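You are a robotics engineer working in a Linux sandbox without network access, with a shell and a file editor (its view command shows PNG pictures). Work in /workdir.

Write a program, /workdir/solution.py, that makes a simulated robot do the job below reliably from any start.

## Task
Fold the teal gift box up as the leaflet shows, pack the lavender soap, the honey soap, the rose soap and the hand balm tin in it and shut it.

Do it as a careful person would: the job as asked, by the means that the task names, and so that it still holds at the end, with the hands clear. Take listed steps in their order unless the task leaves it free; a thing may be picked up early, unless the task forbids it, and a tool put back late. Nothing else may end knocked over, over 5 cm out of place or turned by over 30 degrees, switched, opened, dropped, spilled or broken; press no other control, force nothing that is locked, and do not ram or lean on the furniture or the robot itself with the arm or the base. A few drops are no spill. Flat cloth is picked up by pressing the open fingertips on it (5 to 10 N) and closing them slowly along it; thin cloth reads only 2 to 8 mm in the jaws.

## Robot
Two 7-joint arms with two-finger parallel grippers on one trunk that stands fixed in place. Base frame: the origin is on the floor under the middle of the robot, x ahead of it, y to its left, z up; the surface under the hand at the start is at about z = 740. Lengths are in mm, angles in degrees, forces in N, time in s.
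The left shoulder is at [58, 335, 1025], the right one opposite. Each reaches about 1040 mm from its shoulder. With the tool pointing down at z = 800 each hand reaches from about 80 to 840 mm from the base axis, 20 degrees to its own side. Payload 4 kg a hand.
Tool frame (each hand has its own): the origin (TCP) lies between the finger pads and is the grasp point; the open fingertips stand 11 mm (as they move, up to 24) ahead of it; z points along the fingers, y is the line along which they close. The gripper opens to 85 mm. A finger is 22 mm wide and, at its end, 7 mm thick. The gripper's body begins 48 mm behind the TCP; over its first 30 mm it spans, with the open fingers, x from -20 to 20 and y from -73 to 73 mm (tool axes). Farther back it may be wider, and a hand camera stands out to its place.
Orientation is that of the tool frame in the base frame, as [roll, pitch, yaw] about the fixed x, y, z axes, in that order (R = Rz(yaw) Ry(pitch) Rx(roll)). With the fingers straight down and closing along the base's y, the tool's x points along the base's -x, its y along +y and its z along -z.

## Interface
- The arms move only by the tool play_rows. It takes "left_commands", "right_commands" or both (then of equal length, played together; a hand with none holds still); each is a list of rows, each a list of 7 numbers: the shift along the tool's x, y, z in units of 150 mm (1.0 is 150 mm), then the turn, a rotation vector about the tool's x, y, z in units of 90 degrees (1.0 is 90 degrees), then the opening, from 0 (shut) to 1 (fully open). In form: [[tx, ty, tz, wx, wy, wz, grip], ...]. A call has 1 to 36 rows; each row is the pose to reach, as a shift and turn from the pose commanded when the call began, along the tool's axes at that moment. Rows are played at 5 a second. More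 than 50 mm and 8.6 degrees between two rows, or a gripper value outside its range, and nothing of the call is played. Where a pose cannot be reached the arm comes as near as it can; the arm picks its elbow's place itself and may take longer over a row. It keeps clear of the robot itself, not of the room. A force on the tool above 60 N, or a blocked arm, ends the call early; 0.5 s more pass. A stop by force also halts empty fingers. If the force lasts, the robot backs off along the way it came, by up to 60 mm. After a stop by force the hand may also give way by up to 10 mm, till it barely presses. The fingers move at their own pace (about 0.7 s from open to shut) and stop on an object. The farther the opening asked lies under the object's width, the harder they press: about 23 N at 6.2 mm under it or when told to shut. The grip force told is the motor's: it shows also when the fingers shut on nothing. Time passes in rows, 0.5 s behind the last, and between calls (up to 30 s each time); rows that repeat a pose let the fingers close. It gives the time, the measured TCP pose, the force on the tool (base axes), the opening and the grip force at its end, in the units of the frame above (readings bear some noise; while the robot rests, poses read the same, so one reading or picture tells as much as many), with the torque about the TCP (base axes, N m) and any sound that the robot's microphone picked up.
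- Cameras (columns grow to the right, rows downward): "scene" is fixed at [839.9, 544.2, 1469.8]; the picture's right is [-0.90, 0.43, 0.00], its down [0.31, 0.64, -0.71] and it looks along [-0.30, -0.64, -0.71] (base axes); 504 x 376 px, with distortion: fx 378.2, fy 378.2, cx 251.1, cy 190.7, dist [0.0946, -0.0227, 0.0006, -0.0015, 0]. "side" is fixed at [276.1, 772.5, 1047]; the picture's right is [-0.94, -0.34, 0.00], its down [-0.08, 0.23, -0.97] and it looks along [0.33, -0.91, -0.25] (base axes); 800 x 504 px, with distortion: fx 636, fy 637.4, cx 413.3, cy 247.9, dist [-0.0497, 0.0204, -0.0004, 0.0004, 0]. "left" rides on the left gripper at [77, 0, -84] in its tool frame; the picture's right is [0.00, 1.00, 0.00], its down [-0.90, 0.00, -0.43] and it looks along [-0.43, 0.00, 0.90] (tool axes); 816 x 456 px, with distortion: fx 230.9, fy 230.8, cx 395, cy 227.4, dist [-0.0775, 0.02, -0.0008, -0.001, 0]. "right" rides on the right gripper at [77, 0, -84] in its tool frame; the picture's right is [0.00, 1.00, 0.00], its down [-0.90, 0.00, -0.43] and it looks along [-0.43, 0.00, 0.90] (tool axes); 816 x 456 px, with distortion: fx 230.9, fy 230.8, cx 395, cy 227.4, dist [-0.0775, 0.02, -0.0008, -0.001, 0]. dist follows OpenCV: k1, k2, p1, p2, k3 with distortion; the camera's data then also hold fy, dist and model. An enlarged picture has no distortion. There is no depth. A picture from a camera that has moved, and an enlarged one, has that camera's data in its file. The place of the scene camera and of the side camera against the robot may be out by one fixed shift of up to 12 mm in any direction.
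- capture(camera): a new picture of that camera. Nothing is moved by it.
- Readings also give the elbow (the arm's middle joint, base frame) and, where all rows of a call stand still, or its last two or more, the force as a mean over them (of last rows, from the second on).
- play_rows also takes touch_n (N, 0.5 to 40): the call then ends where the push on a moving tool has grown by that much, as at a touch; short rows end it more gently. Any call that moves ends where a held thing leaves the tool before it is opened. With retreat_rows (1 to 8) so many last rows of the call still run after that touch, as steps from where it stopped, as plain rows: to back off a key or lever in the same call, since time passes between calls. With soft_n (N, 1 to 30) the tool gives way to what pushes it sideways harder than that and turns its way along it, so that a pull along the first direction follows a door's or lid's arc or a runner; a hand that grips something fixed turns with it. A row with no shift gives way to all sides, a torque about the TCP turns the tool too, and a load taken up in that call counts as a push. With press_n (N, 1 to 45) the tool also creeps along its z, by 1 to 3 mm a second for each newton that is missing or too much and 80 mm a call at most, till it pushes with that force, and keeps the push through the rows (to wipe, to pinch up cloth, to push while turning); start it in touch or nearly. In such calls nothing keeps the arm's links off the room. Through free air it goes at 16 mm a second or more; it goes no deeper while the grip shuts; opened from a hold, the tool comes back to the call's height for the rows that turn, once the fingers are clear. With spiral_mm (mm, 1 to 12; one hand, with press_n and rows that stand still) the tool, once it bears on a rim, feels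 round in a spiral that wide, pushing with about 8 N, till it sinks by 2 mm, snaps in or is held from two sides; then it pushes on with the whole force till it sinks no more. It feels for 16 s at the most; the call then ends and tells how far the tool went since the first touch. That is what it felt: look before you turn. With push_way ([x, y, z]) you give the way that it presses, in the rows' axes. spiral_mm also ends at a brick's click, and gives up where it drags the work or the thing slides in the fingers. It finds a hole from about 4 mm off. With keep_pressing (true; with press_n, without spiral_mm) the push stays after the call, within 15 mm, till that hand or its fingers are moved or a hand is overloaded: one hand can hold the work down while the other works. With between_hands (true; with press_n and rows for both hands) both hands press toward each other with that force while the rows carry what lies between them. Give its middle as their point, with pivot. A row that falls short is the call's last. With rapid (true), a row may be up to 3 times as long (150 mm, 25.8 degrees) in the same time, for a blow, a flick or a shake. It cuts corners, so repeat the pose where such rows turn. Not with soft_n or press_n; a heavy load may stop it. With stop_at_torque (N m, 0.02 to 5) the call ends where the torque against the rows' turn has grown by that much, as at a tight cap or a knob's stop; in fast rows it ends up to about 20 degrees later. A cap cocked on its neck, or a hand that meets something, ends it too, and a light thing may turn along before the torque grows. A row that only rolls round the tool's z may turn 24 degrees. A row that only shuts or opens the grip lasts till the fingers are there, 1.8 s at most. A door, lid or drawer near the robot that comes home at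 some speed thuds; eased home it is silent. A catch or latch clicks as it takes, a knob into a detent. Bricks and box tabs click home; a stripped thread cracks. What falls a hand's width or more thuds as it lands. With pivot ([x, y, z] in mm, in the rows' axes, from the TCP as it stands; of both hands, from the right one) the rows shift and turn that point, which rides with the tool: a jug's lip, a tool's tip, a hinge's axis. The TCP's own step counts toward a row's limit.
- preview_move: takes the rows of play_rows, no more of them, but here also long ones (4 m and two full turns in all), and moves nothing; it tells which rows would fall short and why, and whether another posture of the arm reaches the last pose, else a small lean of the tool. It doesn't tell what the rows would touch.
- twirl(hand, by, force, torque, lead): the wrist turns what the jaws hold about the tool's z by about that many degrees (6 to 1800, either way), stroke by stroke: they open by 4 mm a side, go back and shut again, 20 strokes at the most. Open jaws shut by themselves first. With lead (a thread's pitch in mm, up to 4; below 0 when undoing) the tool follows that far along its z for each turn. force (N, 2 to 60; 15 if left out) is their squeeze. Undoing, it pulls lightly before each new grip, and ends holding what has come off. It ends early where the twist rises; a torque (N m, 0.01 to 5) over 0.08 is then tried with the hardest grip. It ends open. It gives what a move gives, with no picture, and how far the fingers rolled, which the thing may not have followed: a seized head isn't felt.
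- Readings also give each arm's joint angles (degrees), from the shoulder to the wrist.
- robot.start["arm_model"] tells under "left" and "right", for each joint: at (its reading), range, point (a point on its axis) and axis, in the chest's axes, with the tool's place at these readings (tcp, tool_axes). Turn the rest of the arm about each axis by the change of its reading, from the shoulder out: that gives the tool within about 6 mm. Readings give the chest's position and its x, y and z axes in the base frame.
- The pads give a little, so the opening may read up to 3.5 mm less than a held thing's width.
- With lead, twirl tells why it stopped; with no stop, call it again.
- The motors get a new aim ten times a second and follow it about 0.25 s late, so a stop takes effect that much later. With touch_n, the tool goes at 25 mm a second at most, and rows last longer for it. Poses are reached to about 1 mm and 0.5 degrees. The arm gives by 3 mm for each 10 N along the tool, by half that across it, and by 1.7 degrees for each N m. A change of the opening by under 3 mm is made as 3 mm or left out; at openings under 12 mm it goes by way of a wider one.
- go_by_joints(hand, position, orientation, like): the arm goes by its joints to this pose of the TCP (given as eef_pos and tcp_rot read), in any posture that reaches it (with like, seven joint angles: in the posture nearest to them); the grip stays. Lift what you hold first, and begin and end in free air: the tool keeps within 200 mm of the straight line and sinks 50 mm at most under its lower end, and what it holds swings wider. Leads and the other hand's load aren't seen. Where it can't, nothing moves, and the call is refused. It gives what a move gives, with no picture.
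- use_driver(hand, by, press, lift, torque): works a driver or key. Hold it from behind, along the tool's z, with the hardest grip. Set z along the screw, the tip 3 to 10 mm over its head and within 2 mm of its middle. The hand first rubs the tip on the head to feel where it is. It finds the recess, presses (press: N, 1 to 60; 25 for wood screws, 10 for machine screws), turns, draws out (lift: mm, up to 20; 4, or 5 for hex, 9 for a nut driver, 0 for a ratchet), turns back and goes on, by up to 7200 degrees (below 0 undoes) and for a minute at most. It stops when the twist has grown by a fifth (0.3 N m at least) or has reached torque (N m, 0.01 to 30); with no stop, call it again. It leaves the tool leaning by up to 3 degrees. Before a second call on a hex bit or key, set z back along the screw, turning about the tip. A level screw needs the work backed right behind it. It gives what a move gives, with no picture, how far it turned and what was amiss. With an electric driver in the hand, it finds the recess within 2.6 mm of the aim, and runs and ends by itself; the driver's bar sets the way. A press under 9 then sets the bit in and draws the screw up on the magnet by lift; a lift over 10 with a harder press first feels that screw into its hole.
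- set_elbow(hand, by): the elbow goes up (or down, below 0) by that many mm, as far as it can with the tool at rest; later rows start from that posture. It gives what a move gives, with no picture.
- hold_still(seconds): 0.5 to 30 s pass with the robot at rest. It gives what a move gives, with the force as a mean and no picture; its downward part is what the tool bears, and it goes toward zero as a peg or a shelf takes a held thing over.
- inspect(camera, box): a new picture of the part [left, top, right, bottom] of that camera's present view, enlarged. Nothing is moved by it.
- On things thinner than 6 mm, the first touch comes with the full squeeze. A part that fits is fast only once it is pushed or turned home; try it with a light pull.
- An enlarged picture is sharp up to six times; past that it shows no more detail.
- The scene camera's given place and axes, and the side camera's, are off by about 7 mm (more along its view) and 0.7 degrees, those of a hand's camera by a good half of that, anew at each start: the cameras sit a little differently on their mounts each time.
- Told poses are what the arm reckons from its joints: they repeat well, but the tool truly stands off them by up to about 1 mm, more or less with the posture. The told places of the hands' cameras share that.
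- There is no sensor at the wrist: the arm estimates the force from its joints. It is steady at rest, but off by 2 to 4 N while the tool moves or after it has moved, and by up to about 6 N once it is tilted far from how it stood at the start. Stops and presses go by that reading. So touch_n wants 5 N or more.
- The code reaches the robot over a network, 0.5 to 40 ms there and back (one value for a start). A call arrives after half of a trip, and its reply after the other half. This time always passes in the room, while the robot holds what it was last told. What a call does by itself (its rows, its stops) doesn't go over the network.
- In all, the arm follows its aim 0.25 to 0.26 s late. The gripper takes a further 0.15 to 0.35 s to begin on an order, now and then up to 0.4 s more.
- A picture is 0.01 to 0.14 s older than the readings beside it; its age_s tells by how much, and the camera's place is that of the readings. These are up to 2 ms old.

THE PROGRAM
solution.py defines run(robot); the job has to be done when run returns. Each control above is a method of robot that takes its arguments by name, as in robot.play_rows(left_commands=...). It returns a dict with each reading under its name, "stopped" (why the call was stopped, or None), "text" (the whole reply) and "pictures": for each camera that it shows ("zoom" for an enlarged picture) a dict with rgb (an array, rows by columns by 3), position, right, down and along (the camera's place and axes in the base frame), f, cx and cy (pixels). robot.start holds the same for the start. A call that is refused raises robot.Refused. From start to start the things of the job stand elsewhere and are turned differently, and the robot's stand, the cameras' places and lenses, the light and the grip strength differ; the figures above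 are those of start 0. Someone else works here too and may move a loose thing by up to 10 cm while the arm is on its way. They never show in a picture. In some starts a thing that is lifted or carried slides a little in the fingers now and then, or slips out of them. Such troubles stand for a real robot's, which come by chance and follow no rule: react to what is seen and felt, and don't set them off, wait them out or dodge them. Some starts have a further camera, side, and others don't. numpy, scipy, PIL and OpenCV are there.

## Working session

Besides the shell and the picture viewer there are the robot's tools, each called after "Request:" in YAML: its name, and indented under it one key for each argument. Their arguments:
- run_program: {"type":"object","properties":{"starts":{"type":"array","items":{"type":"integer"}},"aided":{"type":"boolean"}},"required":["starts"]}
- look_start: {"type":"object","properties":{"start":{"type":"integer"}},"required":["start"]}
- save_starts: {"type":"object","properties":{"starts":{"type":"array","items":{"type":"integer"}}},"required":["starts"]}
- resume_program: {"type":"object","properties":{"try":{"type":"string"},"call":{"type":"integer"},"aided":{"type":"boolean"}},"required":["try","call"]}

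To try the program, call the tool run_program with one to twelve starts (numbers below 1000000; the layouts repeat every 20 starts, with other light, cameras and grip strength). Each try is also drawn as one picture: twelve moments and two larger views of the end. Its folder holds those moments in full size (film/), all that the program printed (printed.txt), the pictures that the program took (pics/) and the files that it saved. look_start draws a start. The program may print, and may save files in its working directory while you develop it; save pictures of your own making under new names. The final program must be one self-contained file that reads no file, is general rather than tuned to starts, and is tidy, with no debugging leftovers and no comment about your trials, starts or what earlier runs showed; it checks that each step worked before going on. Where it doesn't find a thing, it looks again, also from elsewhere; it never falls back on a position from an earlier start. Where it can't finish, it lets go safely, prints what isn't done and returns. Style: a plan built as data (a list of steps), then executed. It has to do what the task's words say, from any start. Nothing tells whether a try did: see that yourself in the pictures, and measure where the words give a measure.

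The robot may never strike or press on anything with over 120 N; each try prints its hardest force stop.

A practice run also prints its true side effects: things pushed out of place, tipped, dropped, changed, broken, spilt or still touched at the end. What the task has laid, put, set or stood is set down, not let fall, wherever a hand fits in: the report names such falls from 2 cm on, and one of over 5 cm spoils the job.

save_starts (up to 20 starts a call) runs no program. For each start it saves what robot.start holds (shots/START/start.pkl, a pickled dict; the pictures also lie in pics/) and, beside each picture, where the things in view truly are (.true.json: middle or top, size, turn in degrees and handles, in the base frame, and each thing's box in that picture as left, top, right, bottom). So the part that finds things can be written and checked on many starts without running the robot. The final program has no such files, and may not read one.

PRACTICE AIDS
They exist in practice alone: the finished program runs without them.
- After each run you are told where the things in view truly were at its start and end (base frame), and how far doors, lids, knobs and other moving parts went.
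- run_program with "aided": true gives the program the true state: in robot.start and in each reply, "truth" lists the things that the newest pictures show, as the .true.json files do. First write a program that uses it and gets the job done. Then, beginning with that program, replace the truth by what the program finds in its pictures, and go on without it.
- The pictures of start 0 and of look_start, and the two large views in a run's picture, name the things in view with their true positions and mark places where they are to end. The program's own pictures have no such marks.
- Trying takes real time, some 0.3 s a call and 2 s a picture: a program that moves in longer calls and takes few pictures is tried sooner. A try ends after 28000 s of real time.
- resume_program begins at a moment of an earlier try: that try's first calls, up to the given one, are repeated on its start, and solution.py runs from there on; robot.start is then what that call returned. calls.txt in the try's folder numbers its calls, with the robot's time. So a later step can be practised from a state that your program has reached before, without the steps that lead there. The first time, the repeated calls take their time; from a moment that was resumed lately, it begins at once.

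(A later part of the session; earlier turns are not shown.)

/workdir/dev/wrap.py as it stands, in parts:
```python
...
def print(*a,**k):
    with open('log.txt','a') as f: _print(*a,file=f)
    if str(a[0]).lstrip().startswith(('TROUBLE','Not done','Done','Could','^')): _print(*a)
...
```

Request:
run_program:
  starts: [105,107,100,106,108,109,110,112]

```text
start 105: the program ran to its end; ended at 744 s after 390 calls; force stops 0; side effects: none; picture: runs/067_start105/film.png
truly, at the start (base frame, mm): teal gift box middle [537.0, 22.0, 741.0], turned 28.0 degrees; lavender soap middle [437.0, 441.0, 750.0], turned 144.0 degrees; teal gift box inside top [536.0, 23.0, 743.0], turned 28.0 degrees; honey soap middle [665.0, 243.0, 750.0], turned -100.0 degrees; rose soap middle [428.0, -259.0, 750.0], turned 57.0 degrees; hand balm tin middle [596.0, -339.0, 749.0], turned -122.0 degrees; teal gift box left front ear middle [470.0, -119.0, 741.0], turned to -0.0 degrees (shut 90.0, open 0.0); teal gift box inner wall middle [606.0, -106.0, 741.0], turned to -0.0 degrees (shut 90.0, open 0.0); teal gift box wall top middle [593.0, -82.0, 741.0], turned to -0.0 degrees (shut 90.0, open 0.0); teal gift box front wall middle [580.0, -58.0, 741.0], turned to -0.0 degrees (shut 90.0, open 0.0); teal gift box left side middle [426.0, -37.0, 741.0], turned to 0.0 degrees (shut 90.0, open 0.0); teal gift box lid middle [454.0, 177.0, 741.0], turned to -0.0 degrees (shut 90.0, open 0.0); teal gift box right lid wing middle [554.0, 234.0, 741.0], turned to 0.0 degrees (shut 90.0, open 0.0); teal gift box lid flap middle [416.0, 249.0, 741.0], turned to 0.0 degrees (shut 90.0, open 0.0); teal gift box right front ear middle [692.0, 0.0, 741.0],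 turned to -0.0 degrees (shut 90.0, open 0.0); teal gift box back wall middle [494.0, 102.0, 741.0], turned to -0.0 degrees (shut 90.0, open 0.0)
truly, at the end (base frame, mm): teal gift box middle [506.0, -36.0, 741.0], turned 2.0 degrees; lavender soap middle [462.0, -10.0, 753.0], turned -178.0 degrees; teal gift box inside top [506.0, -35.0, 743.0], turned 2.0 degrees; honey soap middle [551.0, -7.0, 753.0], turned -177.0 degrees; rose soap middle [464.0, -61.0, 753.0], turned -178.0 degrees; hand balm tin middle [552.0, -59.0, 752.0], turned -120.0 degrees; teal gift box lid middle [506.0, -29.0, 790.0], turned to 92.6 degrees (shut 90.0, open 0.0); teal gift box back wall middle [504.0, 31.0, 766.0], turned to 87.3 degrees (shut 90.0, open 0.0); teal gift box wall top middle [509.0, -100.0, 790.0], turned to 89.4 degrees (shut 90.0, open 0.0); teal gift box right back ear middle [579.0, 30.0, 766.0], turned to 89.4 degrees (shut 90.0, open 0.0); teal gift box left back ear middle [429.0, 25.0, 766.0], turned to 89.4 degrees (shut 90.0, open 0.0); teal gift box front wall middle [509.0, -103.0, 766.0], turned to 89.4 degrees (shut 90.0, open 0.0); teal gift box lid flap middle [508.0, -91.0, 770.0], turned to 87.0 degrees (shut 90.0, open 0.0); teal gift box inner wall middle [509.0, -96.0, 766.0], turned to 89.7 degrees (shut 90.0, open 0.0); teal gift box right lid wing middle [603.0, -28.0, 772.0], turned to 89.2 degrees (shut 90.0, open 0.0); teal gift box left lid wing middle [409.0, -35.0, 772.0], turned to 89.1 degrees (shut 90.0, open 0.0)
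truly, parts that move: teal gift box left front ear turns from 90 (shut) to 0 (open) degrees: -0 at the start, -36.4 to 139.7 on the way, 89.6 at the end; teal gift box inner wall turns from 90 (shut) to 0 (open) degrees: -0 at the start, -0 to 110.1 on the way, 89.7 at the end; teal gift box wall top turns from 90 (shut) to 0 (open) degrees: -0 at the start, -0 to 98.1 on the way, 89.4 at the end; teal gift box front wall turns from 90 (shut) to 0 (open) degrees: -0 at the start, -0 to 92.8 on the way, 89.4 at the end; teal gift box left side turns from 90 (shut) to 0 (open) degrees: 0 at the start, 0 to 148.1 on the way, 89.2 at the end; teal gift box lid turns from 90 (shut) to 0 (open) degrees: -0 at the start, -0.4 to 92.6 on the way, 92.6 at the end; teal gift box right lid wing turns from 90 (shut) to 0 (open) degrees: 0 at the start, 0 to 153.7 on the way, 89.2 at the end; teal gift box lid flap turns from 90 (shut) to 0 (open) degrees: 0 at the start, 0 to 107.8 on the way, 87 at the end
Done: the box is folded, packed and shut.

start 107: the program ran to its end; ended at 738 s after 388 calls; force stops 0; side effects: none; picture: runs/067_start107/film.png
truly, at the start (base frame, mm): teal gift box middle [512.0, 55.0, 741.0], turned -15.0 degrees; lavender soap middle [395.0, 343.0, 750.0], turned 36.0 degrees; teal gift box inside top [512.0, 57.0, 743.0], turned -15.0 degrees; honey soap middle [514.0, 406.0, 750.0], turned -170.0 degrees; rose soap middle [529.0, -238.0, 750.0], turned -13.0 degrees; hand balm tin middle [614.0, -309.0, 749.0], turned -78.0 degrees; teal gift box left lid wing middle [449.0, 258.0, 741.0], turned to 0.0 degrees (shut 90.0, open 0.0); teal gift box lid flap middle [581.0, 303.0, 741.0], turned to 0.0 degrees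 (shut 90.0, open 0.0); teal gift box lid middle [559.0, 225.0, 741.0], turned to -0.0 degrees (shut 90.0, open 0.0); teal gift box inner wall middle [473.0, -85.0, 741.0], turned to -0.0 degrees (shut 90.0, open 0.0); teal gift box left back ear middle [415.0, 175.0, 741.0], turned to 0.0 degrees (shut 90.0, open 0.0); teal gift box wall top middle [480.0, -59.0, 741.0], turned to -0.0 degrees (shut 90.0, open 0.0); teal gift box back wall middle [536.0, 142.0, 741.0], turned to -0.0 degrees (shut 90.0, open 0.0); teal gift box right front ear middle [608.0, -68.0, 741.0], turned to -0.0 degrees (shut 90.0, open 0.0); teal gift box front wall middle [488.0, -33.0, 741.0], turned to -0.0 degrees (shut 90.0, open 0.0); teal gift box right lid wing middle [670.0, 197.0, 741.0], turned to 0.0 degrees (shut 90.0, open 0.0)
truly, at the end (base frame, mm): teal gift box middle [461.0, -30.0, 741.0], turned -1.0 degrees; lavender soap middle [417.0, -1.0, 753.0], turned -1.0 degrees; teal gift box inside top [461.0, -28.0, 743.0], turned -1.0 degrees; honey soap middle [506.0, -3.0, 753.0], turned 179.0 degrees; rose soap middle [416.0, -53.0, 753.0], turned -1.0 degrees; hand balm tin middle [505.0, -54.0, 752.0], turned -79.0 degrees; teal gift box lid middle [461.0, -23.0, 789.0], turned to 93.1 degrees (shut 90.0, open 0.0); teal gift box back wall middle [461.0, 38.0, 766.0], turned to 87.4 degrees (shut 90.0, open 0.0); teal gift box wall top middle [460.0, -93.0, 790.0], turned to 89.3 degrees (shut 90.0, open 0.0); teal gift box right back ear middle [536.0, 33.0, 766.0], turned to 89.4 degrees (shut 90.0, open 0.0); teal gift box left back ear middle [387.0, 35.0, 766.0], turned to 89.4 degrees (shut 90.0, open 0.0); teal gift box front wall middle [460.0, -97.0, 766.0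], turned to 89.4 degrees (shut 90.0, open 0.0); teal gift box lid flap middle [460.0, -85.0, 769.0], turned to 86.5 degrees (shut 90.0, open 0.0); teal gift box inner wall middle [460.0, -90.0, 766.0], turned to 89.9 degrees (shut 90.0, open 0.0); teal gift box right lid wing middle [558.0, -27.0, 771.0], turned to 88.9 degrees (shut 90.0, open 0.0); teal gift box left lid wing middle [363.0, -24.0, 771.0], turned to 89.3 degrees (shut 90.0, open 0.0)
truly, parts that move: teal gift box left lid wing turns from 90 (shut) to 0 (open) degrees: 0 at the start, 0 to 154.1 on the way, 89.3 at the end; teal gift box lid flap turns from 90 (shut) to 0 (open) degrees: 0 at the start, 0 to 106.6 on the way, 86.5 at the end; teal gift box lid turns from 90 (shut) to 0 (open) degrees: -0 at the start, -0.4 to 93.1 on the way, 93.1 at the end; teal gift box inner wall turns from 90 (shut) to 0 (open) degrees: -0 at the start, -1.4 to 109 on the way, 89.9 at the end; teal gift box left back ear turns from 90 (shut) to 0 (open) degrees: 0 at the start, -35.4 to 145.7 on the way, 89.4 at the end; teal gift box wall top turns from 90 (shut) to 0 (open) degrees: -0 at the start, -0 to 98.1 on the way, 89.3 at the end; teal gift box back wall turns from 90 (shut) to 0 (open) degrees: -0 at the start, -0.1 to 90.5 on the way, 87.4 at the end; teal gift box right front ear turns from 90 (shut) to 0 (open) degrees: -0 at the start, -24.2 to 139.1 on the way, 89.6 at the end
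Done: the box is folded, packed and shut.

start 100: the program ran to its end; ended at 743 s after 387 calls; force stops 0; side effects: none; picture: runs/067_start100/film.png
truly, at the start (base frame, mm): teal gift box middle [562.0, -71.0, 741.0], turned 8.0 degrees; lavender soap middle [534.0, 323.0, 750.0], turned 78.0 degrees; teal gift box inside top [561.0, -69.0, 743.0], turned 8.0 degrees; honey soap middle [711.0, 193.0, 750.0], turned 38.0 degrees; rose soap middle [530.0, -406.0, 750.0], turned -140.0 degrees; hand balm tin middle [633.0, -309.0, 749.0], turned 16.0 degrees; teal gift box lid middle [537.0, 104.0, 741.0], turned to -0.0 degrees (shut 90.0, open 0.0); teal gift box lid flap middle [525.0, 184.0, 741.0], turned to 0.0 degrees (shut 90.0, open 0.0); teal gift box back wall middle [549.0, 19.0, 741.0], turned to -0.0 degrees (shut 90.0, open 0.0); teal gift box left lid wing middle [423.0, 90.0, 741.0], turned to 0.0 degrees (shut 90.0, open 0.0); teal gift box right lid wing middle [650.0, 123.0, 741.0], turned to 0.0 degrees (shut 90.0, open 0.0); teal gift box left back ear middle [425.0, 1.0, 741.0], turned to 0.0 degrees (shut 90.0, open 0.0); teal gift box right back ear middle [673.0, 36.0, 741.0], turned to 0.0 degrees (shut 90.0, open 0.0); teal gift box left front ear middle [450.0, -180.0, 741.0], turned to -0.0 degrees (shut 90.0, open 0.0); teal gift box inner wall middle [582.0, -214.0, 741.0], turned to -0.0 degrees (shut 90.0, open 0.0); teal gift box wall top middle [578.0, -188.0, 741.0], turned to -0.0 degrees (shut 90.0, open 0.0)
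truly, at the end (base frame, mm): teal gift box middle [521.0, -44.0, 741.0], turned 2.0 degrees; lavender soap middle [477.0, -16.0, 753.0], turned 1.0 degrees; teal gift box inside top [521.0, -42.0, 743.0], turned 2.0 degrees; honey soap middle [565.0, -14.0, 753.0], turned 1.0 degrees; rose soap middle [479.0, -69.0, 753.0], turned -178.0 degrees; hand balm tin middle [566.0, -67.0, 752.0], turned 17.0 degrees; teal gift box lid middle [521.0, -37.0, 788.0], turned to 93.7 degrees (shut 90.0, open 0.0); teal gift box back wall middle [519.0, 24.0, 766.0], turned to 87.4 degrees (shut 90.0, open 0.0); teal gift box wall top middle [523.0, -107.0, 790.0], turned to 90.5 degrees (shut 90.0, open 0.0); teal gift box right back ear middle [594.0, 22.0, 766.0], turned to 89.4 degrees (shut 90.0, open 0.0); teal gift box left back ear middle [445.0, 17.0, 766.0], turned to 89.4 degrees (shut 90.0, open 0.0); teal gift box front wall middle [524.0, -111.0, 766.0], turned to 89.4 degrees (shut 90.0, open 0.0); teal gift box inner wall middle [523.0, -103.0, 766.0], turned to 88.7 degrees (shut 90.0, open 0.0); teal gift box lid flap middle [523.0, -99.0, 767.0], turned to 86.0 degrees (shut 90.0, open 0.0); teal gift box right lid wing middle [618.0, -36.0, 770.0], turned to 89.8 degrees (shut 90.0, open 0.0); teal gift box left lid wing middle [424.0, -42.0, 770.0], turned to 89.0 degrees (shut 90.0, open 0.0)
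truly, parts that move: teal gift box lid turns from 90 (shut) to 0 (open) degrees: -0 at the start, -0.5 to 93.7 on the way, 93.7 at the end; teal gift box lid flap turns from 90 (shut) to 0 (open) degrees: 0 at the start, 0 to 104.7 on the way, 86 at the end; teal gift box back wall turns from 90 (shut) to 0 (open) degrees: -0 at the start, -0.1 to 90.5 on the way, 87.4 at the end; teal gift box left lid wing turns from 90 (shut) to 0 (open) degrees: 0 at the start, 0 to 153.8 on the way, 89 at the end; teal gift box right lid wing turns from 90 (shut) to 0 (open) degrees: 0 at the start, 0 to 155.1 on the way, 89.8 at the end; teal gift box left back ear turns from 90 (shut) to 0 (open) degrees: 0 at the start, -41.4 to 145.5 on the way, 89.4 at the end; teal gift box right back ear turns from 90 (shut) to 0 (open) degrees: 0 at the start, -24.2 to 146.2 on the way, 89.4 at the end; teal gift box left front ear turns from 90 (shut) to 0 (open) degrees: -0 at the start, -41.4 to 141.6 on the way, 89.6 at the end
Done: the box is folded, packed and shut.

start 106: the program ran to its end; ended at 784 s after 424 calls; force stops 0; side effects: none; picture: runs/067_start106/film.png
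truly, at the start (base frame, mm): teal gift box middle [429.0, -28.0, 741.0], turned -11.0 degrees; lavender soap middle [302.0, 227.0, 750.0], turned -72.0 degrees; teal gift box inside top [429.0, -26.0, 743.0], turned -11.0 degrees; honey soap middle [543.0, 274.0, 750.0], turned 23.0 degrees; rose soap middle [351.0, -457.0, 750.0], turned -2.0 degrees; hand balm tin middle [280.0, -267.0, 749.0], turned 70.0 degrees; teal gift box lid flap middle [477.0, 225.0, 741.0], turned to 0.0 degrees (shut 90.0, open 0.0); teal gift box lid middle [462.0, 146.0, 741.0], turned to -0.0 degrees (shut 90.0, open 0.0); teal gift box right lid wing middle [575.0, 127.0, 741.0], turned to 0.0 degrees (shut 90.0, open 0.0); teal gift box right front ear middle [535.0, -142.0, 741.0], turned to -0.0 degrees (shut 90.0, open 0.0); teal gift box inner wall middle [402.0, -170.0, 741.0], turned to -0.0 degrees (shut 90.0, open 0.0); teal gift box back wall middle [446.0, 62.0, 741.0], turned to -0.0 degrees (shut 90.0, open 0.0); teal gift box wall top middle [407.0, -144.0, 741.0], turned to -0.0 degrees (shut 90.0, open 0.0); teal gift box right back ear middle [569.0, 38.0, 741.0], turned to 0.0 degrees (shut 90.0, open 0.0); teal gift box left lid wing middle [349.0, 170.0, 741.0], turned to 0.0 degrees (shut 90.0, open 0.0); teal gift box front wall middle [412.0, -117.0, 741.0], turned to -0.0 degrees (shut 90.0, open 0.0)
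truly, at the end (base frame, mm): teal gift box middle [450.0, -30.0, 741.0], turned -1.0 degrees; lavender soap middle [407.0, -1.0, 753.0], turned 179.0 degrees; teal gift box inside top [450.0, -28.0, 743.0], turned -1.0 degrees; honey soap middle [495.0, -3.0, 753.0], turned -1.0 degrees; rose soap middle [407.0, -54.0, 753.0], turned -1.0 degrees; hand balm tin middle [494.0, -55.0, 752.0], turned 68.0 degrees; teal gift box lid middle [450.0, -23.0, 790.0], turned to 92.4 degrees (shut 90.0, open 0.0); teal gift box back wall middle [451.0, 38.0, 766.0], turned to 87.3 degrees (shut 90.0, open 0.0); teal gift box wall top middle [449.0, -94.0, 790.0], turned to 89.9 degrees (shut 90.0, open 0.0); teal gift box right back ear middle [526.0, 32.0, 766.0], turned to 89.4 degrees (shut 90.0, open 0.0); teal gift box left back ear middle [376.0, 35.0, 766.0], turned to 89.4 degrees (shut 90.0, open 0.0); teal gift box front wall middle [449.0, -97.0, 766.0], turned to 89.4 degrees (shut 90.0, open 0.0); teal gift box lid flap middle [449.0, -85.0, 770.0], turned to 87.2 degrees (shut 90.0, open 0.0); teal gift box inner wall middle [449.0, -90.0, 766.0], turned to 89.2 degrees (shut 90.0, open 0.0); teal gift box right lid wing middle [547.0, -27.0, 772.0], turned to 89.0 degrees (shut 90.0, open 0.0); teal gift box left lid wing middle [353.0, -24.0, 772.0], turned to 89.3 degrees (shut 90.0, open 0.0)
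truly, parts that move: teal gift box lid flap turns from 90 (shut) to 0 (open) degrees: 0 at the start, 0 to 103.8 on the way, 87.2 at the end; teal gift box lid turns from 90 (shut) to 0 (open) degrees: -0 at the start, -0.4 to 92.4 on the way, 92.4 at the end; teal gift box right lid wing turns from 90 (shut) to 0 (open) degrees: 0 at the start, 0 to 153.5 on the way, 89 at the end; teal gift box right front ear turns from 90 (shut) to 0 (open) degrees: -0 at the start, -26.2 to 138.7 on the way, 89.6 at the end; teal gift box inner wall turns from 90 (shut) to 0 (open) degrees: -0 at the start, -0 to 109.4 on the way, 89.2 at the end; teal gift box back wall turns from 90 (shut) to 0 (open) degrees: -0 at the start, -0.1 to 90.5 on the way, 87.3 at the end; teal gift box wall top turns from 90 (shut) to 0 (open) degrees: -0 at the start, -0 to 97.8 on the way, 89.9 at the end; teal gift box right back ear turns from 90 (shut) to 0 (open) degrees: 0 at the start, -26.2 to 145.6 on the way, 89.4 at the end
Could not pack the rose soap: the rose soap is not in the fingers.
Done: the box is folded, packed and shut.

start 108: the program ran to its end; ended at 761 s after 415 calls; force stops 0; side effects: none; picture: runs/067_start108/film.png
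truly, at the start (base frame, mm): teal gift box middle [567.0, -88.0, 741.0], turned 4.0 degrees; lavender soap middle [494.0, 234.0, 750.0], turned 130.0 degrees; teal gift box inside top [567.0, -87.0, 743.0], turned 4.0 degrees; honey soap middle [584.0, 230.0, 750.0], turned -128.0 degrees; rose soap middle [629.0, -374.0, 750.0], turned -26.0 degrees; hand balm tin middle [519.0, -356.0, 749.0], turned -15.0 degrees; teal gift box lid flap middle [551.0, 169.0, 741.0], turned to -0.0 degrees (shut 90.0, open 0.0); teal gift box lid middle [556.0, 88.0, 741.0], turned to -0.0 degrees (shut 90.0, open 0.0); teal gift box left lid wing middle [441.0, 83.0, 741.0], turned to 0.0 degrees (shut 90.0, open 0.0); teal gift box back wall middle [561.0, 2.0, 741.0], turned to -0.0 degrees (shut 90.0, open 0.0); teal gift box right lid wing middle [670.0, 98.0, 741.0], turned to 0.0 degrees (shut 90.0, open 0.0); teal gift box left back ear middle [436.0, -6.0, 741.0], turned to 0.0 degrees (shut 90.0, open 0.0); teal gift box left front ear middle [448.0, -188.0, 741.0], turned to -0.0 degrees (shut 90.0, open 0.0); teal gift box inner wall middle [576.0, -233.0, 741.0], turned to -0.0 degrees (shut 90.0, open 0.0); teal gift box wall top middle [574.0, -206.0, 741.0], turned to -0.0 degrees (shut 90.0, open 0.0); teal gift box front wall middle [573.0, -179.0, 741.0], turned to -0.0 degrees (shut 90.0, open 0.0)
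truly, at the end (base frame, mm): teal gift box middle [525.0, -41.0, 741.0], turned 1.0 degrees; lavender soap middle [481.0, -11.0, 753.0], turned -180.0 degrees; teal gift box inside top [525.0, -39.0, 743.0], turned 1.0 degrees; honey soap middle [570.0, -12.0, 753.0], turned -179.0 degrees; rose soap middle [483.0, -66.0, 753.0], turned 1.0 degrees; hand balm tin middle [571.0, -64.0, 752.0], turned -13.0 degrees; teal gift box lid middle [525.0, -33.0, 790.0], turned to 92.5 degrees (shut 90.0, open 0.0); teal gift box back wall middle [524.0, 27.0, 766.0], turned to 87.3 degrees (shut 90.0, open 0.0); teal gift box wall top middle [526.0, -104.0, 790.0], turned to 90.1 degrees (shut 90.0, open 0.0); teal gift box left back ear middle [450.0, 22.0, 766.0], turned to 89.4 degrees (shut 90.0, open 0.0); teal gift box right back ear middle [599.0, 24.0, 766.0], turned to 89.4 degrees (shut 90.0, open 0.0); teal gift box front wall middle [526.0, -107.0, 766.0], turned to 89.4 degrees (shut 90.0, open 0.0); teal gift box lid flap middle [526.0, -96.0, 770.0], turned to 87.1 degrees (shut 90.0, open 0.0); teal gift box inner wall middle [526.0, -100.0, 766.0], turned to 89.0 degrees (shut 90.0, open 0.0); teal gift box left lid wing middle [428.0, -38.0, 772.0], turned to 89.7 degrees (shut 90.0, open 0.0); teal gift box right lid wing middle [622.0, -35.0, 772.0], turned to 89.9 degrees (shut 90.0, open 0.0)
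truly, parts that move: teal gift box lid flap turns from 90 (shut) to 0 (open) degrees: -0 at the start, -0 to 104.9 on the way, 87.1 at the end; teal gift box lid turns from 90 (shut) to 0 (open) degrees: -0 at the start, -0.5 to 92.5 on the way, 92.5 at the end; teal gift box left lid wing turns from 90 (shut) to 0 (open) degrees: 0 at the start, 0 to 153.8 on the way, 89.7 at the end; teal gift box back wall turns from 90 (shut) to 0 (open) degrees: -0 at the start, -0.1 to 90.5 on the way, 87.3 at the end; teal gift box right lid wing turns from 90 (shut) to 0 (open) degrees: 0 at the start, 0 to 154.6 on the way, 89.9 at the end; teal gift box left back ear turns from 90 (shut) to 0 (open) degrees: 0 at the start, -40.4 to 145 on the way, 89.4 at the end; teal gift box left front ear turns from 90 (shut) to 0 (open) degrees: -0 at the start, -40.5 to 139.3 on the way, 89.6 at the end; teal gift box inner wall turns from 90 (shut) to 0 (open) degrees: -0 at the start, -0 to 109.4 on the way, 89 at the end
Could not make room for the box: the lavender soap is not in the fingers.
Could not pack the honey soap: a move was cut short: stopped in row 9 (left hand): the held thing left the tool; the commanded pose is now the measured one.
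Done: the box is folded, packed and shut.

start 109: the program ran to its end; ended at 743 s after 384 calls; force stops 0; side effects: none; picture: runs/067_start109/film.png
truly, at the start (base frame, mm): teal gift box middle [527.0, -136.0, 741.0], turned -3.0 degrees; lavender soap middle [489.0, 262.0, 750.0], turned 142.0 degrees; teal gift box inside top [527.0, -134.0, 743.0], turned -3.0 degrees; honey soap middle [648.0, 228.0, 750.0], turned 114.0 degrees; rose soap middle [442.0, -360.0, 750.0], turned -58.0 degrees; hand balm tin middle [780.0, -364.0, 749.0], turned 29.0 degrees; teal gift box inner wall middle [520.0, -281.0, 741.0], turned to -0.0 degrees (shut 90.0, open 0.0); teal gift box wall top middle [522.0, -254.0, 741.0], turned to -0.0 degrees (shut 90.0, open 0.0); teal gift box left front ear middle [397.0, -222.0, 741.0], turned to -0.0 degrees (shut 90.0, open 0.0); teal gift box front wall middle [523.0, -227.0, 741.0], turned to -0.0 degrees (shut 90.0, open 0.0); teal gift box left lid wing middle [421.0, 48.0, 741.0], turned to 0.0 degrees (shut 90.0, open 0.0); teal gift box lid middle [536.0, 40.0, 741.0], turned to -0.0 degrees (shut 90.0, open 0.0); teal gift box lid flap middle [540.0, 121.0, 741.0], turned to 0.0 degrees (shut 90.0, open 0.0); teal gift box left back ear middle [406.0, -40.0, 741.0], turned to 0.0 degrees (shut 90.0, open 0.0); teal gift box back wall middle [532.0, -45.0, 741.0], turned to -0.0 degrees (shut 90.0, open 0.0); teal gift box left side middle [402.0, -130.0, 741.0], turned to 0.0 degrees (shut 90.0, open 0.0)
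truly, at the end (base frame, mm): teal gift box middle [520.0, -46.0, 741.0], turned 0.0 degrees; lavender soap middle [476.0, -18.0, 753.0], turned -180.0 degrees; teal gift box inside top [520.0, -44.0, 743.0], turned 0.0 degrees; honey soap middle [564.0, -17.0, 753.0], turned 0.0 degrees; rose soap middle [477.0, -71.0, 753.0], turned 0.0 degrees; hand balm tin middle [564.0, -70.0, 752.0], turned 150.0 degrees; teal gift box lid middle [520.0, -39.0, 790.0], turned to 92.5 degrees (shut 90.0, open 0.0); teal gift box back wall middle [520.0, 22.0, 766.0], turned to 87.3 degrees (shut 90.0, open 0.0); teal gift box wall top middle [520.0, -109.0, 790.0], turned to 88.4 degrees (shut 90.0, open 0.0); teal gift box left back ear middle [445.0, 18.0, 766.0], turned to 89.4 degrees (shut 90.0, open 0.0); teal gift box right back ear middle [595.0, 18.0, 766.0], turned to 89.4 degrees (shut 90.0, open 0.0); teal gift box front wall middle [520.0, -113.0, 766.0], turned to 89.4 degrees (shut 90.0, open 0.0); teal gift box lid flap middle [520.0, -101.0, 770.0], turned to 87.1 degrees (shut 90.0, open 0.0); teal gift box inner wall middle [520.0, -105.0, 766.0], turned to 90.7 degrees (shut 90.0, open 0.0); teal gift box left lid wing middle [423.0, -42.0, 772.0], turned to 89.2 degrees (shut 90.0, open 0.0); teal gift box right lid wing middle [617.0, -41.0, 772.0], turned to 89.7 degrees (shut 90.0, open 0.0)
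truly, parts that move: teal gift box inner wall turns from 90 (shut) to 0 (open) degrees: -0 at the start, -0 to 109.1 on the way, 90.7 at the end; teal gift box wall top turns from 90 (shut) to 0 (open) degrees: -0 at the start, -0 to 97.2 on the way, 88.4 at the end; teal gift box left front ear turns from 90 (shut) to 0 (open) degrees: -0 at the start, -41.7 to 140.9 on the way, 89.6 at the end; teal gift box front wall turns from 90 (shut) to 0 (open) degrees: -0 at the start, -0 to 92.5 on the way, 89.4 at the end; teal gift box left lid wing turns from 90 (shut) to 0 (open) degrees: 0 at the start, 0 to 154.1 on the way, 89.2 at the end; teal gift box lid turns from 90 (shut) to 0 (open) degrees: -0 at the start, -0.4 to 92.5 on the way, 92.5 at the end; teal gift box lid flap turns from 90 (shut) to 0 (open) degrees: 0 at the start, 0 to 106.1 on the way, 87.1 at the end; teal gift box left back ear turns from 90 (shut) to 0 (open) degrees: 0 at the start, -41.6 to 145.6 on the way, 89.4 at the end
Done: the box is folded, packed and shut.

start 110: the program ran to its end; ended at 766 s after 410 calls; force stops 0; side effects: none; picture: runs/067_start110/film.png
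truly, at the start (base frame, mm): teal gift box middle [523.0, -77.0, 741.0], turned 37.0 degrees; lavender soap middle [647.0, 265.0, 750.0], turned 173.0 degrees; teal gift box inside top [522.0, -76.0, 743.0], turned 37.0 degrees; honey soap middle [526.0, 297.0, 750.0], turned 158.0 degrees; rose soap middle [592.0, -441.0, 750.0], turned -148.0 degrees; hand balm tin middle [535.0, -345.0, 749.0], turned -91.0 degrees; teal gift box right lid wing middle [506.0, 135.0, 741.0], turned to 0.0 degrees (shut 90.0, open 0.0); teal gift box right back ear middle [568.0, 71.0, 741.0], turned to 0.0 degrees (shut 90.0, open 0.0); teal gift box left front ear middle [479.0, -227.0, 741.0], turned to -0.0 degrees (shut 90.0, open 0.0); teal gift box lid middle [416.0, 63.0, 741.0], turned to -0.0 degrees (shut 90.0, open 0.0); teal gift box lid flap middle [367.0, 128.0, 741.0], turned to 0.0 degrees (shut 90.0, open 0.0); teal gift box inner wall middle [611.0, -192.0, 741.0], turned to -0.0 degrees (shut 90.0, open 0.0); teal gift box back wall middle [468.0, -5.0, 741.0], turned to -0.0 degrees (shut 90.0, open 0.0); teal gift box wall top middle [594.0, -171.0, 741.0], turned to -0.0 degrees (shut 90.0, open 0.0); teal gift box right side middle [623.0, -1.0, 741.0], turned to 0.0 degrees (shut 90.0, open 0.0); teal gift box front wall middle [578.0, -149.0, 741.0], turned to -0.0 degrees (shut 90.0, open 0.0)
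truly, at the end (base frame, mm): teal gift box middle [518.0, -34.0, 741.0], turned 2.0 degrees; lavender soap middle [473.0, -6.0, 753.0], turned -178.0 degrees; teal gift box inside top [518.0, -32.0, 743.0], turned 2.0 degrees; honey soap middle [561.0, -4.0, 753.0], turned -178.0 degrees; rose soap middle [475.0, -59.0, 753.0], turned -178.0 degrees; hand balm tin middle [563.0, -56.0, 752.0], turned -89.0 degrees; teal gift box lid middle [518.0, -27.0, 789.0], turned to 92.6 degrees (shut 90.0, open 0.0); teal gift box back wall middle [516.0, 34.0, 766.0], turned to 87.3 degrees (shut 90.0, open 0.0); teal gift box wall top middle [520.0, -98.0, 790.0], turned to 89.0 degrees (shut 90.0, open 0.0); teal gift box left back ear middle [441.0, 27.0, 766.0], turned to 89.4 degrees (shut 90.0, open 0.0); teal gift box right back ear middle [591.0, 32.0, 766.0], turned to 89.4 degrees (shut 90.0, open 0.0); teal gift box front wall middle [520.0, -101.0, 766.0], turned to 89.4 degrees (shut 90.0, open 0.0); teal gift box lid flap middle [520.0, -89.0, 770.0], turned to 87.0 degrees (shut 90.0, open 0.0); teal gift box inner wall middle [520.0, -94.0, 766.0], turned to 90.2 degrees (shut 90.0, open 0.0); teal gift box left lid wing middle [421.0, -33.0, 772.0], turned to 88.5 degrees (shut 90.0, open 0.0); teal gift box right lid wing middle [615.0, -27.0, 772.0], turned to 89.1 degrees (shut 90.0, open 0.0)
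truly, parts that move: teal gift box right lid wing turns from 90 (shut) to 0 (open) degrees: 0 at the start, 0 to 154 on the way, 89.1 at the end; teal gift box right back ear turns from 90 (shut) to 0 (open) degrees: 0 at the start, -26 to 147 on the way, 89.4 at the end; teal gift box left front ear turns from 90 (shut) to 0 (open) degrees: -0 at the start, -38.2 to 139.3 on the way, 89.6 at the end; teal gift box lid turns from 90 (shut) to 0 (open) degrees: -0 at the start, -0.4 to 92.6 on the way, 92.6 at the end; teal gift box lid flap turns from 90 (shut) to 0 (open) degrees: 0 at the start, 0 to 105.4 on the way, 87 at the end; teal gift box inner wall turns from 90 (shut) to 0 (open) degrees: -0 at the start, -0 to 109.5 on the way, 90.2 at the end; teal gift box back wall turns from 90 (shut) to 0 (open) degrees: -0 at the start, -0.1 to 90.5 on the way, 87.3 at the end; teal gift box wall top turns from 90 (shut) to 0 (open) degrees: -0 at the start, -0 to 97.4 on the way, 89 at the end
Could not pack the honey soap: a move was cut short: stopped in row 8 (left hand): the held thing left the tool; the commanded pose is now the measured one.
Done: the box is folded, packed and shut.

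start 112: the program ran to its end; ended at 745 s after 406 calls; force stops 0; side effects: none; picture: runs/067_start112/film.png
truly, at the start (base frame, mm): teal gift box middle [561.0, 47.0, 741.0], turned -37.0 degrees; lavender soap middle [407.0, 320.0, 750.0], turned 152.0 degrees; teal gift box inside top [562.0, 48.0, 743.0], turned -37.0 degrees; honey soap middle [521.0, 372.0, 750.0], turned 141.0 degrees; rose soap middle [448.0, -347.0, 750.0], turned 158.0 degrees; hand balm tin middle [571.0, -295.0, 749.0], turned -21.0 degrees; teal gift box left back ear middle [514.0, 194.0, 741.0], turned to 0.0 degrees (shut 90.0, open 0.0); teal gift box left lid wing middle [576.0, 259.0, 741.0], turned to 0.0 degrees (shut 90.0, open 0.0); teal gift box left side middle [460.0, 122.0, 741.0], turned to 0.0 degrees (shut 90.0, open 0.0); teal gift box back wall middle [615.0, 120.0, 741.0], turned to -0.0 degrees (shut 90.0, open 0.0); teal gift box inner wall middle [475.0, -70.0, 741.0], turned to -0.0 degrees (shut 90.0, open 0.0); teal gift box right front ear middle [607.0, -102.0, 741.0], turned to -0.0 degrees (shut 90.0, open 0.0); teal gift box lid middle [666.0, 188.0, 741.0], turned to -0.0 degrees (shut 90.0, open 0.0); teal gift box wall top middle [491.0, -48.0, 741.0], turned to -0.0 degrees (shut 90.0, open 0.0); teal gift box left front ear middle [405.0, 48.0, 741.0], turned to -0.0 degrees (shut 90.0, open 0.0); teal gift box front wall middle [507.0, -26.0, 741.0], turned to -0.0 degrees (shut 90.0, open 0.0)
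truly, at the end (base frame, mm): teal gift box middle [517.0, -33.0, 741.0], turned -2.0 degrees; lavender soap middle [475.0, -3.0, 753.0], turned 178.0 degrees; teal gift box inside top [517.0, -31.0, 743.0], turned -2.0 degrees; honey soap middle [563.0, -7.0, 753.0], turned 178.0 degrees; rose soap middle [475.0, -56.0, 753.0], turned 178.0 degrees; hand balm tin middle [561.0, -57.0, 752.0], turned -23.0 degrees; teal gift box lid middle [518.0, -26.0, 788.0], turned to 93.8 degrees (shut 90.0, open 0.0); teal gift box back wall middle [520.0, 35.0, 766.0], turned to 87.4 degrees (shut 90.0, open 0.0); teal gift box wall top middle [515.0, -97.0, 790.0], turned to 90.2 degrees (shut 90.0, open 0.0); teal gift box right back ear middle [594.0, 28.0, 766.0], turned to 89.4 degrees (shut 90.0, open 0.0); teal gift box left back ear middle [445.0, 33.0, 766.0], turned to 89.4 degrees (shut 90.0, open 0.0); teal gift box front wall middle [515.0, -100.0, 766.0], turned to 89.4 degrees (shut 90.0, open 0.0); teal gift box inner wall middle [515.0, -93.0, 766.0], turned to 89.0 degrees (shut 90.0, open 0.0); teal gift box lid flap middle [516.0, -88.0, 767.0], turned to 85.9 degrees (shut 90.0, open 0.0); teal gift box right lid wing middle [615.0, -32.0, 770.0], turned to 89.7 degrees (shut 90.0, open 0.0); teal gift box left lid wing middle [420.0, -25.0, 770.0], turned to 88.7 degrees (shut 90.0, open 0.0)
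truly, parts that move: teal gift box left back ear turns from 90 (shut) to 0 (open) degrees: 0 at the start, -34.2 to 144.8 on the way, 89.4 at the end; teal gift box left lid wing turns from 90 (shut) to 0 (open) degrees: 0 at the start, 0 to 152.8 on the way, 88.7 at the end; teal gift box left side turns from 90 (shut) to 0 (open) degrees: 0 at the start, 0 to 148.3 on the way, 89.3 at the end; teal gift box back wall turns from 90 (shut) to 0 (open) degrees: -0 at the start, -0.1 to 90.5 on the way, 87.4 at the end; teal gift box inner wall turns from 90 (shut) to 0 (open) degrees: -0 at the start, -0 to 109.4 on the way, 89 at the end; teal gift box right front ear turns from 90 (shut) to 0 (open) degrees: -0 at the start, -24.7 to 138.2 on the way, 89.6 at the end; teal gift box lid turns from 90 (shut) to 0 (open) degrees: -0 at the start, -0.5 to 93.8 on the way, 93.8 at the end; teal gift box wall top turns from 90 (shut) to 0 (open) degrees: -0 at the start, -0 to 98.1 on the way, 90.2 at the end
Could not pack the lavender soap: a move was cut short: stopped in row 10 (left hand): the held thing left the tool; the commanded pose is now the measured one.
Done: the box is folded, packed and shut.
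```

View /workdir/runs/067_start108/film.png

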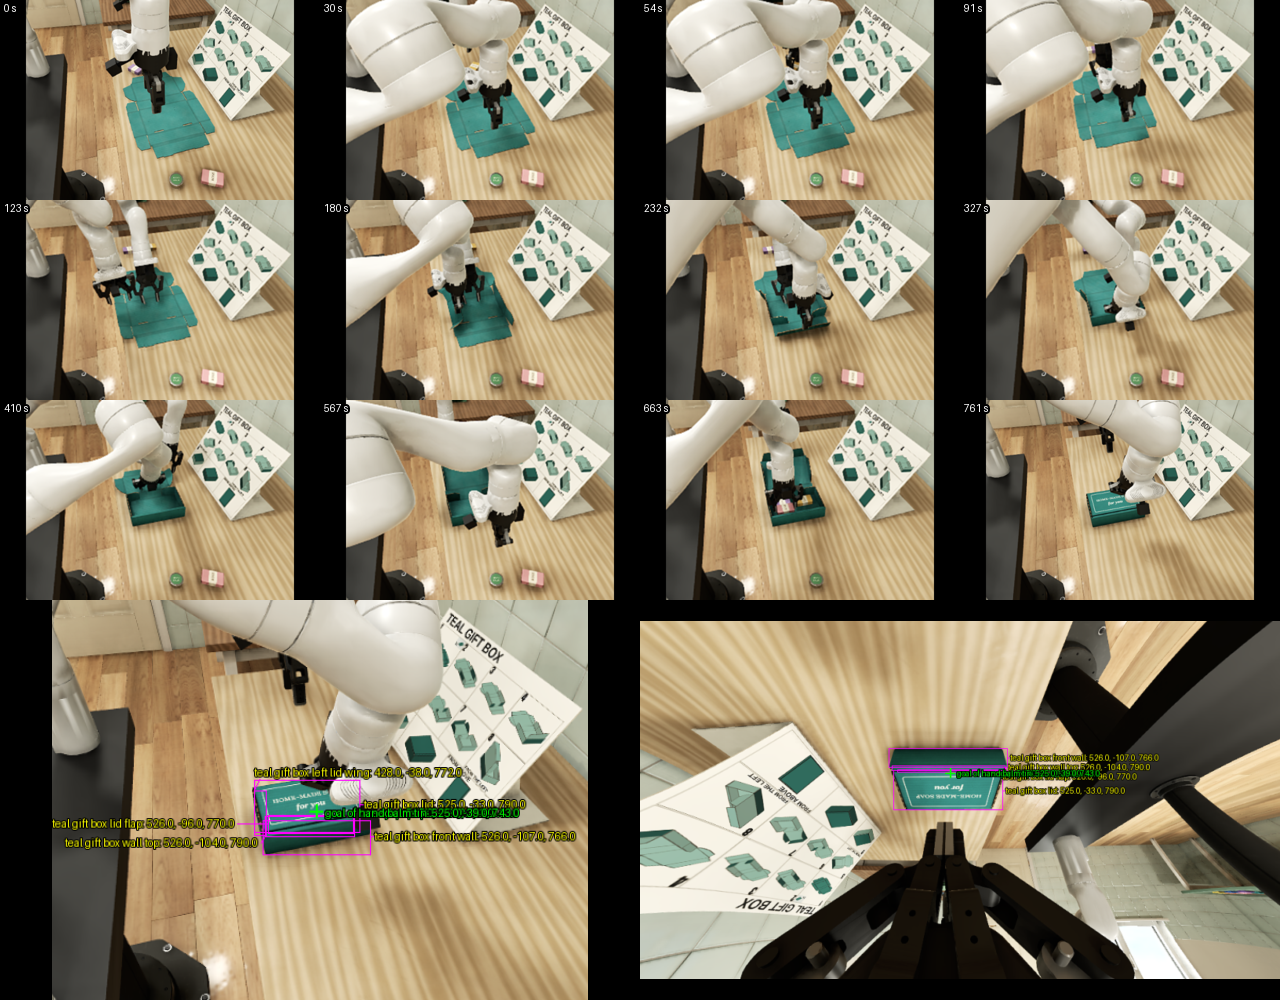

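```bash
cd /workdir && ls runs/067_start108 runs/067_start108/film && ls *.png dev pics | head -80
```

```text
runs/067_start108:
calls.txt
film
film.png
pics
printed.txt
solution.py

runs/067_start108/film:
00_0s.png
01_30s.png
02_54s.png
03_91s.png
04_123s.png
05_180s.png
06_232s.png
07_327s.png
08_410s.png
09_567s.png
10_663s.png
11_761s.png
m0.png
m1.png
ortho0.png
v.png
v2.png

dev:
core.py
dbg.py
dry.py
fr.py
l.sh
lib.py
lib0.py
m.py
mk.sh
ortho_starts.py
p.sh
t1.py
t2.py
t3.py
t4.py
v1.py
v2.py
v3.py
v4.py
v5.py
wrap.py
x1.py
x2.py
x3.py
x4.py

pics:
```

```bash
cd /workdir && ls runs | head -12; ls runs/001*/ runs/001*/pics | head -40; ls runs/002*/ runs/002*/pics | head -40
```

```text
002_start0
003_start0
004_start0
005_start0
006_start0
007_start0
008_start0
009_start0
010_start0
011_start0
012_start0
013_start0
runs/002_start0/:
calls.txt
film.png
leaf.pkl
leaf.png
leafz0.pkl
leafz0.png
leafz1.pkl
leafz1.png
leafz2.pkl
leafz2.png
leafz3.pkl
leafz3.png
printed.txt
sidez.pkl
sidez.png
solution.py
top.pkl
top.png
top2.pkl
top2.pngls: cannot access 'runs/001*/': No such file or directory
ls: cannot access 'runs/001*/pics': No such file or directory
ls: cannot access 'runs/002*/pics': No such file or directory
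```

```bash
cd /workdir && python - <<'P'
import cv2,numpy as np
ims=[cv2.imread('runs/002_start0/leafz%d.png'%i) for i in range(4)]
print([i.shape for i in ims])
h=min(i.shape[0] for i in ims); w=min(i.shape[1] for i in ims)
ims=[cv2.resize(i,(w,h)) for i in ims]
cv2.imwrite('v.png',np.vstack([np.hstack(ims[:2]),np.hstack(ims[2:])]))
P
```

```text
[(453, 816, 3), (453, 816, 3), (453, 816, 3), (453, 816, 3)]
```

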